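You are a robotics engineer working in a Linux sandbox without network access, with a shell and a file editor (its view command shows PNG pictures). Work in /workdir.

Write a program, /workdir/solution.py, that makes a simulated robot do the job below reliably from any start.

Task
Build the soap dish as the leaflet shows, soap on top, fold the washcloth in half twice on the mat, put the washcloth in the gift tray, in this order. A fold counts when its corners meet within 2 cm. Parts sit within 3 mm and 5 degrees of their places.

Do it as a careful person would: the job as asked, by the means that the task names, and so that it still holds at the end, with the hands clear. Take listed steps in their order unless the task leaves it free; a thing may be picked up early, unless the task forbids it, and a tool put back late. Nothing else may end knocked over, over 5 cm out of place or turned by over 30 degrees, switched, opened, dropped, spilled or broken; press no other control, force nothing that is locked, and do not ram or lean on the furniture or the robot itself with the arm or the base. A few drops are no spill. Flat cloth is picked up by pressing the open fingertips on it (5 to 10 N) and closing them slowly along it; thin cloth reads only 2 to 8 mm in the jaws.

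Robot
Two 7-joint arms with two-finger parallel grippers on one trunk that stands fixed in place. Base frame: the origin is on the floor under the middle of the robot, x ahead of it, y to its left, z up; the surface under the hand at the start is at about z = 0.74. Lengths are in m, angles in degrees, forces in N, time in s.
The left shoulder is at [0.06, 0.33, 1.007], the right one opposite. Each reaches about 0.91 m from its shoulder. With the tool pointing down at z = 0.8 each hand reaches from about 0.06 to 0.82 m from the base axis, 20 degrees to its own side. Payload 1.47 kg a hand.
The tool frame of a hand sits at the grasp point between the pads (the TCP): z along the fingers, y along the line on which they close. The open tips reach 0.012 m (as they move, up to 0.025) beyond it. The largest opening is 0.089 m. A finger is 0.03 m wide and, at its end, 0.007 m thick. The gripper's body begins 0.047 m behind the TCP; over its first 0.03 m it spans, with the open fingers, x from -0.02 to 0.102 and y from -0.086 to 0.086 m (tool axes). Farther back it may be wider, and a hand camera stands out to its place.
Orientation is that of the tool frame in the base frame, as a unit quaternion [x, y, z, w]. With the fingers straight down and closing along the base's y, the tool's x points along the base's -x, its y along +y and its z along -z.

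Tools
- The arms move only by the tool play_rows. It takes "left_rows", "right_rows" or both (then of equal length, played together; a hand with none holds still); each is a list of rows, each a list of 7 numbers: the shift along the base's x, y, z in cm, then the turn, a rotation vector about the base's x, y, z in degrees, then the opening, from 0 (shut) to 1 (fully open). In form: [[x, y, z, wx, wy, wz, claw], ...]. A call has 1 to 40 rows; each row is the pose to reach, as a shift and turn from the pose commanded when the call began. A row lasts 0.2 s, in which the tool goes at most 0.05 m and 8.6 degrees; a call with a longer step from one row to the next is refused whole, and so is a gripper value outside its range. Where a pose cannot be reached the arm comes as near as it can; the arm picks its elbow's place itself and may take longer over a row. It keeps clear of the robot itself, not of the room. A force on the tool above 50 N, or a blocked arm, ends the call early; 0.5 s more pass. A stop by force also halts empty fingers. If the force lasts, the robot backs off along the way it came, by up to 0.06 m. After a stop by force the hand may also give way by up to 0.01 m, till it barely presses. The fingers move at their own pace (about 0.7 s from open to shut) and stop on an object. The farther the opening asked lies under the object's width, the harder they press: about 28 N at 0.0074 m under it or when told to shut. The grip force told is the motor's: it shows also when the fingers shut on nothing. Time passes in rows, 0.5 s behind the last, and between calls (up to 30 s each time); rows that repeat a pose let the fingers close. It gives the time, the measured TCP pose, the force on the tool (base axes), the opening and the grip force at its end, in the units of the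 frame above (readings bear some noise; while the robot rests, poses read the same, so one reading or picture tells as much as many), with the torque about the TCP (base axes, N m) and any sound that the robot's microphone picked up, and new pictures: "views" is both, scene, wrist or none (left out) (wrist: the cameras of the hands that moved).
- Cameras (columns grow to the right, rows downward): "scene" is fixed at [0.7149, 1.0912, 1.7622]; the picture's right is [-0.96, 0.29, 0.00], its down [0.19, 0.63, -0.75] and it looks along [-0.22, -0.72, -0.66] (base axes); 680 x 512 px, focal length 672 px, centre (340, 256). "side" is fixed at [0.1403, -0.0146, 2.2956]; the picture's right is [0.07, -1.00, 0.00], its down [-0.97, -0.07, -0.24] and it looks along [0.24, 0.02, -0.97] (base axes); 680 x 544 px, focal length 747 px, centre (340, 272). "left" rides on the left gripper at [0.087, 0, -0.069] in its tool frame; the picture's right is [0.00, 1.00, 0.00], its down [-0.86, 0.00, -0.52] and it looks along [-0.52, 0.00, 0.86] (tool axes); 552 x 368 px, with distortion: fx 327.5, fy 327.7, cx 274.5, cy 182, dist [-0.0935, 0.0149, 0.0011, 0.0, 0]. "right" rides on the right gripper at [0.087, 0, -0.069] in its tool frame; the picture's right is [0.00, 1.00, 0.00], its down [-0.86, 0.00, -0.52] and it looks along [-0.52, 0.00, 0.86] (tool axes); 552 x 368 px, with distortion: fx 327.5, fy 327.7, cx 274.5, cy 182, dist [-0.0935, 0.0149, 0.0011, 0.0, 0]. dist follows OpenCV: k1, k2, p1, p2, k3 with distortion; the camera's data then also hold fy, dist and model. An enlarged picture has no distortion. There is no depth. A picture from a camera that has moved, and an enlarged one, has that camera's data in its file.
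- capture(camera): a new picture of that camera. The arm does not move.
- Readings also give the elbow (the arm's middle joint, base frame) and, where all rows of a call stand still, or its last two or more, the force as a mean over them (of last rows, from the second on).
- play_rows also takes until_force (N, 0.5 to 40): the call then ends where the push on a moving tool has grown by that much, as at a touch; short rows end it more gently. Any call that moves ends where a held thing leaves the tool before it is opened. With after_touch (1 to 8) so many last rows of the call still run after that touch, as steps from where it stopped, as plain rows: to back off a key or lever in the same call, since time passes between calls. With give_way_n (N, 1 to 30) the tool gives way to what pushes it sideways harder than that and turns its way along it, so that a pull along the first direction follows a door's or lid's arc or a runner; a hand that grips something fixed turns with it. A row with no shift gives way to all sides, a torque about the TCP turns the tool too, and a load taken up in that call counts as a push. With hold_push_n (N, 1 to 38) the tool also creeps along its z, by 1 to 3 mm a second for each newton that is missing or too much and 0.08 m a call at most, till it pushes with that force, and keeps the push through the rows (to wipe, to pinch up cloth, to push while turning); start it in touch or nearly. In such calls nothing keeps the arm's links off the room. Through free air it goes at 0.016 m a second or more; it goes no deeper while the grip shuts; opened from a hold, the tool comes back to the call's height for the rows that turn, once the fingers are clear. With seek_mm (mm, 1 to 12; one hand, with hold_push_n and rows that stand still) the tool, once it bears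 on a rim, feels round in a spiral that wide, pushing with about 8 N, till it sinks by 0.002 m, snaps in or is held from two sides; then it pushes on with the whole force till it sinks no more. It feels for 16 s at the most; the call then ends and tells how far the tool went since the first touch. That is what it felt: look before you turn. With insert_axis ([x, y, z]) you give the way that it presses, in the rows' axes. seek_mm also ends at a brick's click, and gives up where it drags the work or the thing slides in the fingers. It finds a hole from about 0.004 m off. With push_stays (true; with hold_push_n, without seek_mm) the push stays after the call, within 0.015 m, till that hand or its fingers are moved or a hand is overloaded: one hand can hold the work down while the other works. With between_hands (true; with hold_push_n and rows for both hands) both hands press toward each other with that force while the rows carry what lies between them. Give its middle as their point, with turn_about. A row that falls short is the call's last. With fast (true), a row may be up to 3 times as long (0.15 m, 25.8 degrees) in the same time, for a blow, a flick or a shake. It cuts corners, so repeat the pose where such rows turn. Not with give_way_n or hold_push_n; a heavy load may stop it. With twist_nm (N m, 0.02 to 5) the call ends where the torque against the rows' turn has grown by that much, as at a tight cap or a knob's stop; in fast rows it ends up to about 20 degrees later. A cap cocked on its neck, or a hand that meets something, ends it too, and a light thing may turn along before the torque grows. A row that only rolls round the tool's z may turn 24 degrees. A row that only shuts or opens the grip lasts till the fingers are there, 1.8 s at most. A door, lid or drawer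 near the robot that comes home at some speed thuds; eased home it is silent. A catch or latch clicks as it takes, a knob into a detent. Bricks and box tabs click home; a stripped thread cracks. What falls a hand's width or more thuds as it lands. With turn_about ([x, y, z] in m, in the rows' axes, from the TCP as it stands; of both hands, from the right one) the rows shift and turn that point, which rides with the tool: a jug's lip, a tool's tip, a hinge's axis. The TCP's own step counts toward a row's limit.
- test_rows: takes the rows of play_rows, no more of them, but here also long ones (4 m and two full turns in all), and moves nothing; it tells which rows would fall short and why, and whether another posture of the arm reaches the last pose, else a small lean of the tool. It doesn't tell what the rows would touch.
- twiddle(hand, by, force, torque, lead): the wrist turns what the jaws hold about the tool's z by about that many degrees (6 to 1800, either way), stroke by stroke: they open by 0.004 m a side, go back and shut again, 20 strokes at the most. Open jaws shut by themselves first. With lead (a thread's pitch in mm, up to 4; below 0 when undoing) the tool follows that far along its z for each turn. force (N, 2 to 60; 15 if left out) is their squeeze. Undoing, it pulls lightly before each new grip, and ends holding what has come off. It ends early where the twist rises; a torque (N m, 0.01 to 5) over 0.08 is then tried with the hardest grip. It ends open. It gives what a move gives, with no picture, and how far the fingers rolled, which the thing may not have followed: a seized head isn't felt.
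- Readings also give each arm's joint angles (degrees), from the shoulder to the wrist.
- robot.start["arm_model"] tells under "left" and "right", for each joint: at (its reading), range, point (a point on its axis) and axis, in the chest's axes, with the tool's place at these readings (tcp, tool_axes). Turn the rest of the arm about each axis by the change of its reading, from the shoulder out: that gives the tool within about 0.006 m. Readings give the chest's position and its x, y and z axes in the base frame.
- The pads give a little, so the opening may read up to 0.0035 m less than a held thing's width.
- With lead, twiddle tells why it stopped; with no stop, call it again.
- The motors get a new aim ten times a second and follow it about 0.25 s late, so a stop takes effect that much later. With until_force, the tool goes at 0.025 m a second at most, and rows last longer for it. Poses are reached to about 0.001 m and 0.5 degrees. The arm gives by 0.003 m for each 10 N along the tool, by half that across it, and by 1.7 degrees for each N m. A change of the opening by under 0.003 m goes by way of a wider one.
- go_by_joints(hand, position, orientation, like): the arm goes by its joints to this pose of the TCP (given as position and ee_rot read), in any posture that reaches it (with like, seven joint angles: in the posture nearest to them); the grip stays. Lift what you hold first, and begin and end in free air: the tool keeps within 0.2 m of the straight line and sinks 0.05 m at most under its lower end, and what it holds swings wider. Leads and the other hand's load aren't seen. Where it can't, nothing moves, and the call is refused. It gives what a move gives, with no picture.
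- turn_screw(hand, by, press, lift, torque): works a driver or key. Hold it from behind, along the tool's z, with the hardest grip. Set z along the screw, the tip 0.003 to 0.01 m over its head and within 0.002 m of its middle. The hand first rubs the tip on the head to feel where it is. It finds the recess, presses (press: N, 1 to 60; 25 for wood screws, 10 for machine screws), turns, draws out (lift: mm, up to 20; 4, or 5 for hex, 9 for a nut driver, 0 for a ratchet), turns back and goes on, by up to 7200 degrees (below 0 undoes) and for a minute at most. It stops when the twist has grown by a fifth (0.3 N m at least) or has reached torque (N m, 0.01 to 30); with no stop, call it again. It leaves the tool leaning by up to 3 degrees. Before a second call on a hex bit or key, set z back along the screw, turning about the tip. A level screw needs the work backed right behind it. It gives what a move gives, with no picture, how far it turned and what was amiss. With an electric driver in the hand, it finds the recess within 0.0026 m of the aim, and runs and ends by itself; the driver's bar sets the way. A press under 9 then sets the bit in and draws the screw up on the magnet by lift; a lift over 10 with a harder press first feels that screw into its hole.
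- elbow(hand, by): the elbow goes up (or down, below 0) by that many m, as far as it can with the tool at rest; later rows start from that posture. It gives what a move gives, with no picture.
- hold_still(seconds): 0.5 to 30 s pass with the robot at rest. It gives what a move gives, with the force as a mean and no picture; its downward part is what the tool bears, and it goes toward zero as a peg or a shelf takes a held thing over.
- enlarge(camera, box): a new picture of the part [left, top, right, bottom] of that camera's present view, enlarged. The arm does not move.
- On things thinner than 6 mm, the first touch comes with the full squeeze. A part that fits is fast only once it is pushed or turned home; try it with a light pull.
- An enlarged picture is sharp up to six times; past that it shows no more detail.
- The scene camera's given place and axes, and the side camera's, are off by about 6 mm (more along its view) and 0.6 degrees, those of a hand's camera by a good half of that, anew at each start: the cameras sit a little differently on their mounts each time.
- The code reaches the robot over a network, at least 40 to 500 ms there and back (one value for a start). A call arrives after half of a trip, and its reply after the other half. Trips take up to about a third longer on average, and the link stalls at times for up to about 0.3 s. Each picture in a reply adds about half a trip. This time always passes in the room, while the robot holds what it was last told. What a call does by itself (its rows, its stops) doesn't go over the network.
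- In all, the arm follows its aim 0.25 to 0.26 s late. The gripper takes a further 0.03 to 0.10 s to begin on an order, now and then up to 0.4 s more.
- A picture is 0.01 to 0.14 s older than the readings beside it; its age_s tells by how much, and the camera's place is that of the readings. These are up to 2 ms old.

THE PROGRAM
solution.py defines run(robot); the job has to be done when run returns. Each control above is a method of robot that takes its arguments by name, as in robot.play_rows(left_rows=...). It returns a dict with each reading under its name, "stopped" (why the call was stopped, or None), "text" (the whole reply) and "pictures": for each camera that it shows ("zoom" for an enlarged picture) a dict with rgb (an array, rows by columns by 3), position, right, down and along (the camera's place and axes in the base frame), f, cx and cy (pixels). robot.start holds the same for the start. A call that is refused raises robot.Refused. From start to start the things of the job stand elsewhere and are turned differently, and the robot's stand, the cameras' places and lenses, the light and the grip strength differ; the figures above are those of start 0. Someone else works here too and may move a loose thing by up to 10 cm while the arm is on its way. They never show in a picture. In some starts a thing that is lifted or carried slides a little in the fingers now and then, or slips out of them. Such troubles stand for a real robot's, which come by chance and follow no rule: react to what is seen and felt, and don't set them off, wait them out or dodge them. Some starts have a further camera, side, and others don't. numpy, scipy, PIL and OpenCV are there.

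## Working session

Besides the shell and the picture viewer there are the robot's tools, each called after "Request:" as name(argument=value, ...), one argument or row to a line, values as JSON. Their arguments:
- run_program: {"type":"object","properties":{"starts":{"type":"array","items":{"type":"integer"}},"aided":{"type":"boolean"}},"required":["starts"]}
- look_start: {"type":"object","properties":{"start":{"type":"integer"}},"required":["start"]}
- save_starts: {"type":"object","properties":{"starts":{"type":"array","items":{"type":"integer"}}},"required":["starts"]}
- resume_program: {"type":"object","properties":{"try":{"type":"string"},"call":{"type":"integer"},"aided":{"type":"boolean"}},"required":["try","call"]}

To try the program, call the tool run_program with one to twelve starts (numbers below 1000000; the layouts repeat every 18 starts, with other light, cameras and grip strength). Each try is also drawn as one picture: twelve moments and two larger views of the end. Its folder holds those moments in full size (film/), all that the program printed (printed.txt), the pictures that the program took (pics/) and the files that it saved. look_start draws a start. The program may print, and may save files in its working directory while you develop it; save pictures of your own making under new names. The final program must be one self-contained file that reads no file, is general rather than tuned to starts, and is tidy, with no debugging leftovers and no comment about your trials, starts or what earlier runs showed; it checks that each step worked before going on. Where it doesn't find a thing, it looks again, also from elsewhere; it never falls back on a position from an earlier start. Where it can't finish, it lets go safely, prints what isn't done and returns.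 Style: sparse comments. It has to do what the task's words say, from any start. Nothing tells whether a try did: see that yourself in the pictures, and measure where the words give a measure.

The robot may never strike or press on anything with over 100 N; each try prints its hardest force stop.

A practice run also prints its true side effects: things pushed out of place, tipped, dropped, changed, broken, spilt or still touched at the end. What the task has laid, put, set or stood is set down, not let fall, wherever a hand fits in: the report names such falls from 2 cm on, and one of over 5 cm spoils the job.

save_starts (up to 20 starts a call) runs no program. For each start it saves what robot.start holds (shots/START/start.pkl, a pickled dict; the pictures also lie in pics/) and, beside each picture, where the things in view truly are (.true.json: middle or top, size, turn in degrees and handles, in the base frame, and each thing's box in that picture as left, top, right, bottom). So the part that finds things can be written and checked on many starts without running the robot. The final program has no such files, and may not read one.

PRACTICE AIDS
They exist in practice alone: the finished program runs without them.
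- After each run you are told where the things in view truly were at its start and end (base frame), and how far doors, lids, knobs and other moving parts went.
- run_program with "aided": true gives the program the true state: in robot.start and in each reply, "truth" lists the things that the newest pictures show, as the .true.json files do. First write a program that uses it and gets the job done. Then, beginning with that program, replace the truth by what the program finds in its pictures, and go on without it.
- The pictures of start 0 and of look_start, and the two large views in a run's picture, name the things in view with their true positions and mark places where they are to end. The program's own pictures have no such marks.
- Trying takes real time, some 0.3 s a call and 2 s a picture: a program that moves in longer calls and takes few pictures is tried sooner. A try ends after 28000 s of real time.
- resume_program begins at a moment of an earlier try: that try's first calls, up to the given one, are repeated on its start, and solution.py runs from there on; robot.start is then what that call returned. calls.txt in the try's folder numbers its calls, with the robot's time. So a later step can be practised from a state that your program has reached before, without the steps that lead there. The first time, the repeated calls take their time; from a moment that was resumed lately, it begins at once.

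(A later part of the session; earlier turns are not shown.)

```bash
cd /workdir && cat src/58_unfold.py src/70_run.py src/35_outline.py exp/dev.py exp/c1.py exp/r1.py; cat w/t24.py; cat w/q.sh w/cl.sh
```

```text
# ---------------------------------------------------------------- opening the washcloth out

class ClothSpreader(ClothHandler):
    def __init__(self, robot):
        super().__init__(robot)
        self.tried = []
        self.misses = 0

    def lane(self):
        """The y at which the open cloth lies nearest to the mat's middle, clear of the tray."""
        grid = np.array(list(itertools.product(np.linspace(-0.22, 0.14, 10), np.linspace(-0.15, 0.15, 7))))
        return next(y for y in np.arange(max(self.mat.p[1], -0.14), 1, 0.01)
                    if self.tray.outside(grid + [self.mat.p[0], y], TRAY).min() > 0.03)

    def promise(self, corner):
        return corner.score - 0.3 * sum(dist(corner.p, p) < 0.02 for p in self.tried)

    def trail(self, hand, goal, way, lead_in):
        """Draws the held cloth along that way to the goal, by these points and heights, and leaves it there."""
        start = self.aim[hand]
        yaw = min((azimuth(hand, goal) + np.clip((bearing(way) + side - azimuth(hand, goal)) % 360, 30, 330) for side in (90, -90)),
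                  key=lambda yaw: abs(wrap(yaw - start.yaw)))
        points = lead_in + [(goal - 0.02 * way, 0.78), (goal, 0.758)]
        yaws = [start.yaw] + [yaw] * (len(points) - 1)
        self.draw({hand: [start.raised(0.04)] + [within_reach(hand, tip_pose(*point, yaw), most=70) for point, yaw in zip(points, yaws)]}, step=0.03)
        out = perp(heading(yaw))
        self.leave_corners({hand: out * np.sign(out @ way)})
        self.cloth_at = goal - 0.15 * way

    def dangle(self, hand):
        """Lets the held cloth hang free and trails it along the table."""
        way, now = np.array([0.0, -SIDE[hand]]), self.aim[hand]
        goal = np.array([min(self.mat.p[0] - 0.08, 0.6), self.lane() - 0.06 if hand == "left" else min(self.lane() + 0.22, 0.25)])
        self.trail(hand, goal, way, [(now.p, max(now.p[2], 1.0)), (goal - 0.36 * way, 1.16), (goal - 0.33 * way, 1.1)])

    def drag_corner(self, outline, layered, pinched):
        """Draws a corner out of the heap, to where both hands reach the cloth."""
        goal = np.array([self.mat.p[0] - 0.08, self.lane() - 0.06])
        ways = [(self.promise(corner) - dist(corner.p, SHOULDER[hand]) + (corner.p[:2] - outline.centre) @ unit(goal - outline.centre)
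                 - abs((corner.yaw + 90 * side - azimuth(hand, corner.p)) % 360 - 180) / 2000, hand, corner, side)
                for corner in outline.corners for hand in HANDS for side in (1, -1)]
        for _, hand, corner, side in sorted(ways, key=lambda way: -way[0]):
            if 40 < (corner.yaw + 90 * side - azimuth(hand, corner.p)) % 360 < 320 and self.corner_grip(hand, corner, side, pinched):
                break
        else:
            raise Failed("the washcloth is out of reach")
        self.tried.append(corner.p)
        self.take_corners({hand: corner}, {hand: side}, pinched)
        if layered or hand == "right" or outline.centre[1] - goal[1] < 0.2:
            self.dangle(hand)
        else:
            middle = np.maximum(corner.point(0.04)[:2], [self.mat.p[0] - 0.15, -1])
            self.trail(hand, goal, unit(goal - middle), [(middle, 0.82)])

    def best_pair(self, outline, pinched):
        """Two corners that seem to share an edge, one for each hand, and the side on which each camera rides."""
        pairs = []
        for left, right in itertools.permutations(outline.corners, 2):
            line = left.p[:2] - right.p[:2]
            side = int(np.sign(perp(line) @ (left.p[:2] - outline.centre)))
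            edge = len(outline.between(*(left, right)[::side])) * 0.001
            merit = (self.promise(left) + self.promise(right) - 6 * (edge - np.linalg.norm(line)) - 4 * abs(edge - CLOTH)
                     + 0.2 * side + 0.5 * (unit(line)[1] - 1))
            if merit > 1.3 and 0.19 < np.linalg.norm(line) < CLOTH + 0.025 and line[1] > 0.05:
                pairs.append((merit, {"left": left, "right": right}, {hand: SIDE[hand] * side for hand in HANDS}))
        for merit, corners, sides in sorted(pairs, key=lambda pair: -pair[0]):
            if all(self.corner_grip(hand, corners[hand], sides[hand], pinched) for hand in HANDS):
                note("pair", merit, corners, sides)  # DEV
                return corners, sides
        return None

    def spread_out(self, corners, sides, pinched):
        """Hangs the cloth from two corners, pulls that edge straight and draws the cloth over the table's near edge."""
        self.tried += [corner.p for corner in corners.values()]
        self.take_corners(corners, sides, pinched)
        edge = Spot(np.array([self.mat.p[0] - 0.22, self.lane(), TABLE_Z]), 0)
        half = dist(*(self.pose(hand).p for hand in HANDS)) / 2 - 0.01
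        self.draw_both({hand: self.aim[hand].raised(0.08) for hand in HANDS}, self.abreast(edge, 0.05, HANG_Z, half),
                       *[self.abreast(edge, -0.05, HANG_Z, half)] * 2, step=0.035)
        for _ in range(3):
            wide = self.abreast(edge, -0.05, HANG_Z, CLOTH / 2)
            reply = self.move_all({hand: [wide[hand]] for hand in HANDS}, step=0.002, until_force=2.5)
            half = dist(*(self.pose(hand).p for hand in HANDS)) / 2
            note("taut", half, [self.force(h) for h in HANDS], [self.opening(h) for h in HANDS])  # DEV
            if not reply["stopped"] or self.force("right")[1] - self.force("left")[1] > 2:
                break
        if not all(map(self.has_cloth, HANDS)):
            raise Failed("the washcloth slipped out of the fingers")
        half, end = half - 0.002, CLOTH + 0.035
        self.draw_both(self.abreast(edge, -0.05, 0.86, half), self.abreast(edge, 0.05, 0.81, half),
                       self.abreast(edge, end - 0.04, 0.785, half, 120), self.abreast(edge, end, 0.758, half, 135), step=0.025)
        self.leave_corners({hand: heading(self.aim[hand].yaw + 90 * SIDE[hand]) for hand in HANDS})
        self.cloth_at, self.tried = edge.point(end - CLOTH / 2), []

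    def open_further(self, outline):
        filled = outline.area / np.prod(outline.box().size)
        layered = outline.area < 0.6 * CLOTH ** 2 and filled > 0.85 or self.tray.outside(outline.centre, TRAY) < 0
        for pinched in (True,) if layered or self.misses % 2 else (False, True):
            pair = self.best_pair(outline, pinched)
            if pair:
                return self.spread_out(*pair, pinched)
        return self.drag_corner(outline, layered, layered or self.misses % 2 == 1)

    def free_hands(self):
        """Lays down what hangs from a hand and takes both hands up, open."""
        holding = [hand for hand in HANDS if self.has_cloth(hand) and self.aim[hand].p[2] > 0.83][:1]
        for hand in HANDS:
            if hand not in holding:
                self.move(hand, *[self.aim[hand].raised(0.003, width=max(self.width[hand], 0.03))] * 2)
                self.move(hand, self.aim[hand].level(max(self.aim[hand].p[2], CRUISE)), step=0.02)
        for hand in holding:
            self.travel_all({other(hand): self.parking(other(hand))})
            self.dangle(hand)
# ---------------------------------------------------------------- the whole job

class Job(ClothFolder):
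    def check_dish(self):
        """Makes sure that the soap has stayed in its place, and sets it right if not."""
        for _ in range(4):
            try:
                soap, error = self.soap_error()
                if soap and error < 1.55:
                    return
                self.add_soap(soap or self.locate_soap())
            except Failed as trouble:
                note("TROUBLE", trouble)  # DEV
                self.let_go("right")
                self.locate_dish()
        raise Failed("the soap does not stay in its place")

    def stand_clear(self):
        for hand in list(self.held):
            self.let_go(hand)
        self.free_hands()
        if self.mat:
            self.travel({"right": self.parking("right")})


def run(robot):
    job = Job(robot)
    steps = [("building the soap dish", job.build_dish),
             ("folding the washcloth and laying it in the tray", job.fold_cloth),
             ("the last check of the dish", job.check_dish)]
    try:
        while steps:
            steps[0][1]()
            note("DISH DONE" if len(steps) == 3 else "STEP DONE")  # DEV
            del steps[0]
        print("All done.")
        note("ALL DONE")  # DEV
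    except Failed as trouble:
        print(f"Stopped, as {trouble}. Not done: {'; '.join(name for name, _ in steps)}.")
        note("FAILED", trouble)  # DEV
    try:
        job.stand_clear()
    except Failed as trouble:
        print(f"The hands are not parked, as {trouble}.")
# ---------------------------------------------------------------- the cloth's outline

def resampled(line, spacing=0.001):
    closed = np.r_[line, line[:1]]
    length = np.r_[0, np.cumsum(np.linalg.norm(np.diff(closed, axis=0), axis=1))]
    return np.stack([np.interp(np.arange(0, length[-1], spacing), length, closed[:, i]) for i in range(2)], -1)


def smoothed(line, sigma):
    return ndimage.gaussian_filter1d(line, sigma, axis=0, mode="wrap")


def fit_line(points):
    """Its middle, its direction from first to last, and the points' scatter about it."""
    middle = points.mean(0)
    _, spread, axes = np.linalg.svd(points - middle, full_matrices=False)
    return middle, axes[0] * np.sign(axes[0] @ (points[-1] - points[0])), spread[1] / math.sqrt(len(points))


class Outline:
    """The edge of the cloth in a view, taken to lie at height z: points a millimetre apart, anticlockwise."""

    def __init__(self, view, line, z):
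        self.z = z
        self.points = resampled(smoothed(resampled(line), 1.5))
        self._snap(view)
        around = self.points[:, None] + 0.004 * np.array([heading(a) for a in range(0, 360, 60)])
        self.in_view = view.sees(np.insert(around, 2, z, axis=-1)).all(1)
        self.whole = self.in_view.all()
        moments = cv2.moments(np.float32(self.points))
        self.area = moments["m00"]
        self.centre = np.array([moments["m10"], moments["m01"]]) / self.area
        self.corners = self._corners()

    @staticmethod
    def find(view, centre, half, z, mat):
        plan = Plan(view, centre, half, z)
        mask = np.uint8((plan.green > 0.5) & (plan.points[..., 0] > mat.p[0] - 0.26))
        lines = cv2.findContours(cv2.morphologyEx(mask, cv2.MORPH_OPEN, disc(1)), cv2.RETR_EXTERNAL, cv2.CHAIN_APPROX_NONE)[0]
        line = max(lines, key=cv2.contourArea, default=None)
        if line is None or cv2.contourArea(line) < 600:
            return None
        return Outline(view, plan.xy(line[::int(np.sign(cv2.contourArea(line, True))), 0]), z)

    def _snap(self, view):
        """Moves the points onto the steepest change of colour."""
        line = smoothed(self.points, 2)
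        along = np.roll(line, -1, 0) - np.roll(line, 1, 0)
        out = along[:, ::-1] * [1, -1] / np.linalg.norm(along, axis=1, keepdims=True)
        pixel = np.linalg.norm(view.origin - at(line.mean(0), self.z)) / view.k[0, 0]
        steps = np.linspace(-3.5, 3.5, 29) * pixel
        probe = np.insert(self.points[:, None] + out[:, None] * steps[:, None], 2, self.z, axis=-1)
        colours = smoothed(view.sample(np.float32(view.rgb), view.project(probe)), 1.5)
        slope = np.linalg.norm(colours[:, 4:] - colours[:, :-4], axis=-1) ** 4 + 1e-6
        self.points = resampled(self.points + out * smoothed(slope @ steps[2:-2] / slope.sum(1), 1.5)[:, None])

    def _corners(self):
        """Spots that head outward; the score is high where two straight edges meet sharply at a right angle."""
        n = len(self.points)
        before, after = self.points - np.roll(self.points, 12, 0), np.roll(self.points, -12, 0) - self.points
        bend = np.degrees(np.arctan2(before[:, 0] * after[:, 1] - before[:, 1] * after[:, 0], (before * after).sum(1)))
        corners = []
        for i in np.flatnonzero((bend == ndimage.maximum_filter1d(bend, 25, mode="wrap")) & (bend > 32)):
            if not self.in_view[np.arange(i - 14, i + 15) % n].all():
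                continue
            (p, u, rough_p), (q, v, rough_q) = (fit_line(self.points[(i + np.arange(*span)) % n]) for span in ((-22, -3), (4, 23)))
            angle = abs(wrap(bearing(v) - bearing(u)))
            apex = p + u * np.linalg.lstsq(np.c_[u, -v], q - p, rcond=None)[0][0]
            blunt = dist(apex, self.points[i])
            score = (np.interp(angle, [30, 75, 110, 160], [0.1, 1, 1, 0.5]) * np.interp(blunt, [0.002, 0.006], [1, 0.35])
                     * np.interp(rough_p + rough_q, [0.0004, 0.0016], [1, 0.5]))
            corners.append(Spot(at(apex if blunt < 0.004 else self.points[i], self.z), bearing(u - v), float(score)))
        return corners

    def nearest(self, xy, within):
        near = [c for c in self.corners if dist(c.p, xy) < within]
        return min(near, key=lambda c: dist(c.p, xy) - within * c.score, default=None)

    def between(self, a, b):
        """The points from one corner on to the other."""
        i, j = (np.linalg.norm(self.points - c.p[:2], axis=1).argmin() for c in (a, b))
        return np.roll(self.points, -i, 0)[:(j - i) % len(self.points) + 1]

    def box(self):
        """The smallest rectangle round it; its x lies along the shorter side."""
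        centre, size, yaw = cv2.minAreaRect(np.float32(self.points * 1000))
        return Spot(at(np.array(centre) / 1000, self.z), wrap(yaw + 90 * (size[0] > size[1]), 180), size=tuple(sorted(np.array(size) / 1000)))
import time, pickle
T0=time.time(); _log=open('log.txt','a'); JOB=[None]; TRUTH={}
def _f(x):
    if isinstance(x,Spot): return f"<{x.p[0]*1000:.1f},{x.p[1]*1000:.1f},{x.p[2]*1000:.1f} y{x.yaw:.1f} s{x.score:.2f}>"
    if isinstance(x,Pose): return f"P<{x.p[0]*1000:.1f},{x.p[1]*1000:.1f},{x.p[2]*1000:.1f} y{x.yaw:.1f} l{x.lean[0]:.1f},{x.lean[1]:.1f}>"
    if isinstance(x,(list,tuple)): return '['+' '.join(map(_f,x))+']'
    if isinstance(x,dict): return '{'+' '.join(f'{k}:{_f(v)}' for k,v in x.items())+'}'
    if isinstance(x,np.ndarray): return _f(x.tolist())
    if isinstance(x,(float,np.floating)): return f'{x:.4g}'
    return str(x)
NC=[0]
def note(*a):
    j=JOB[0]
    _log.write(f"#{NC[0]} t{j.last['time_s'] if j else 0:.0f} "+' '.join(map(_f,a))+'\n'); _log.flush()
_call=Arms.call
def _dcall(self,name,**k):
    JOB[0]=self; r=_call(self,name,**k); NC[0]+=1
    if r.get('pictures'):
        pickle.dump({k:v for k,v in r.items() if k!='pictures'}|{'mount':dict(getattr(self,'mount',{})),'cast':dict(getattr(self,'cast',{}))},open(f'r{NC[0]:03d}.pkl','wb'))
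        for t in r.get('truth',[]): TRUTH[t['name']]=t
    if r.get('stopped') and 'as much as was asked' not in r['stopped']: note('STOP',r['stopped'])
    if r.get('sound') or 'thud' in r['text'] or 'heard' in r['text']: note('SOUND',[l for l in r['text'].split('\n') if 'thud' in l or 'heard' in l or 'sound' in l])
    return r
Arms.call=_dcall
def save_state(j,name='state.pkl'):
    pickle.dump({k:(vars(v) if isinstance(v,Spot) else v) for k,v in vars(j).items() if k in('mount','cast','mat','tray','dish')},open(name,'wb'))
def load_state(j,name):
    for k,v in pickle.load(open(name,'rb')).items(): setattr(j,k,Spot(**v) if k in('mat','tray','dish') else v)

def layers():
    return np.array(TRUTH['washcloth']['own_corners'])
def cloth_truth():
    t=TRUTH.get('washcloth')
    if not t: return ''
    c=np.array(t['own_corners']); d=lambda i,j: int(round(1000*dist(c[i],c[j])))
    return f"\n   TRUE {np.round(c*1000).astype(int).tolist()} open {t['lies_open']} top {t['top_z']} d01 {d(0,1)} d23 {d(2,3)} d02 {d(0,2)} d13 {d(1,3)} d03 {d(0,3)} d12 {d(1,2)}"
KEYS=('mount','cast','mat','tray','dish','folds','fold_yaw','fold_side','cloth_at','filled','covered','order')
def keep(j,name):
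    pickle.dump({k:(vars(v) if isinstance(v,Spot) else v) for k,v in vars(j).items() if k in KEYS},open(name,'wb'))
def dev_state(j,corners):
    keep(j,f'state{NC[0]}.pkl')
    s=''
    if 'washcloth' in TRUTH:
        c=layers(); o=np.argsort(c[:,2]); e=heading(j.fold_yaw); f=perp(e)*j.fold_side
        if j.folds==1:
            oo=np.argsort(c[:,:2]@f); j.order=[*sorted(oo[2:],key=lambda i:c[i,2]),*sorted(oo[:2],key=lambda i:-c[i,2])]
            o=np.argsort(c[:,:2]@f); P=[sorted(p,key=lambda i:c[i,2]) for p in (o[:2],o[2:])]
            s='top-bottom '+' '.join(f"({(c[b,:2]-c[a,:2])@e*1000:.0f},{(c[b,:2]-c[a,:2])@f*1000:.0f})" for a,b in P)
        if j.folds==2:
            o=np.array(getattr(j,'order',o)); q=c[o,:2]-c[o[0],:2]
            s=f"order {o.tolist()} along {np.round(q@f*1000).astype(int).tolist()} across {np.round(q@e*1000).astype(int).tolist()} z {np.round(c[o,2]*1000-740).astype(int).tolist()} xy {max(dist(a,b) for a in c for b in c)*1000:.0f} xyz {max(np.linalg.norm(a-b) for a in c for b in c)*1000:.0f}"
    note('STATE',j.folds,bool(corners),s)
def guarded(f):
    try: f()
    except Failed as e: note('FAILED',e)
    except Exception:
        import traceback; note('CRASH',traceback.format_exc())
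def variant():
    import fcntl; lk=open("/workdir/w/queue.lock","w"); fcntl.flock(lk,fcntl.LOCK_EX)
    L=open('/workdir/w/queue.txt').read().strip().split('\n'); open('/workdir/w/queue.txt','w').write('\n'.join(L[1:]))
    note('==',L[0]); return eval(L[0])
def stack(j):
    c=layers(); e=heading(j.fold_yaw); f=perp(e)*j.fold_side
    o=getattr(j,'order',None)
    if o is None: o=np.argsort(c[:,2])
    q=c[o,:2]-c[o[0],:2]
    return f"along {np.round(q@f*1000).astype(int).tolist()} across {np.round(q@e*1000).astype(int).tolist()} z {np.round(c[o,2]*1000-740).astype(int).tolist()} xy {max(dist(a,b) for a in c for b in c)*1000:.0f}"
def dev_probe(j,h,label):
    if not j.robot.start.get('truth'): return note('PROBE',label,j.pose(h),j.force(h),j.opening(h))
    p,f,w=j.pose(h),j.force(h),j.opening(h); TRUTH.pop('washcloth',None); j.call('capture',camera=h)
    note('PROBE',label,p,f,w,stack(j) if 'washcloth' in TRUTH else '')
_run=run
def run(robot): guarded(lambda: _run(robot))
def run(robot):
    j=ClothFolder(robot); JOB[0]=j; V=variant(); load_state(j,'/workdir/runs/'+V['st']+'.pkl'); note('DISH DONE')
    globals().update(V.get('g',{}))
    for t in robot.start.get('truth',[]): TRUTH[t['name']]=t
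    guarded(lambda: (j.fold_cloth(),note('ALL DONE')))
"""offline check of folding_place / laying for all layouts"""
exec(open('/workdir/w/lib.py').read())
import time
class R: pass
def job(s):
    r=R(); r.start=start(s); j=ClothFolder(r); T=things(s)
    m=T['mat'][0]; j.mat=Spot(np.array(m['top']),wrap(m['yaw'],90))
    i=T['gift tray inside'][0]; y=wrap(i['yaw']+90)
    j.tray=Spot(at(np.array(i['top'][:2])-BIG_BAY*heading(y),.764),y); j.dish=dish_in(j.tray)
    if 'soap dish' in T: assert dist(j.dish.p,T['soap dish'][0]['centre'])<.02
    return j,T
if __name__=='__main__':
  for s in map(int,sys.argv[1:] or range(18)):
    j,T=job(s); t0=time.time()
    print(s,'mat',np.round(j.mat.p[:2],2),round(j.mat.yaw),'tray',np.round(j.tray.p[:2]-j.mat.p[:2],2),round(j.tray.yaw),'lane',round(j.lane()-j.mat.p[1],2),end=' ')
    try: place,side=j.folding_place()
    except Failed as e: print(e); continue
    j.fold_side=side
    st,goal=(place.point(0.006 - CLOTH / 4, end * (CLOTH / 2 + 0.004)) for end in (-side, side))
    q=np.array([place.point(a*CLOTH/4,b*CLOTH/2*side) for a in (-1,1) for b in (0,1)]); q2=np.array([place.point(a*CLOTH/4,-CLOTH/2*side) for a in (-1,1)])
    hand,poses,c=j.push_plan(Spot(place.point(CLOTH / 4, side * CLOTH / 4), place.yaw), goal, side)
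    y=wrap(poses[-1].yaw-5*side,180); cl=j.clamp_at(c[:2]+(-heading(y)+side*perp(heading(y)))*CLOTH/4,y,side); j.fold_yaw=y
    path,out=j.laying(cl)
    print('place',np.round(place.p[:2]-j.mat.p[:2],2),place.yaw,side,'off',np.round(j.mat.outside(np.r_[q,q2],MAT)*1000).astype(int),j.flipping_hand(st,goal,side),'push',hand,round(poses[0].yaw),round(poses[-1].yaw),round(dist(poses[0].p,poses[-1].p),2),'clamp',np.round(cl.edge,2),round(bearing(cl.out)),round(cl.stretch,2),'lay',round(bearing(out)),round(time.time()-t0,1))
#!/bin/bash
for r in "$@"; do grep -E "==|STATE|PROBE|clamp|TROUBLE|STOP|CRASH|ALL DONE|STROKE|moved|FAIL|REOPEN|Error" /workdir/runs/${r}*/log.txt | sed 's/order \[[^]]*\] //' | cut -c1-${W:-170}; done
#!/bin/bash
# cloth log digest: cl.sh RUN...
for r in "$@"; do echo "== $r"; sed -n '/DISH DONE/,$p' /workdir/runs/$r/log.txt | grep -E "STATE|TROUBLE|REOPEN|FAILED|CRASH|STOP|DONE|SOUND|short|draw |File|Error" | cut -c1-${W:-170}; done
```

```bash
cd /workdir; ls exp; nproc
```

```text
c1.py
c2.py
c3.py
c4.py
c5.py
c6.py
common.py
d1.py
dev.py
e1.py
e10.py
e11.py
e12.py
e13.py
e2.py
e3.py
e4.py
e5.py
e6.py
e7.py
e8.py
e9.py
k1.py
r1.py
r2.py
r3.py
r4.py
r5.py
r6.py
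r7.py
2
```

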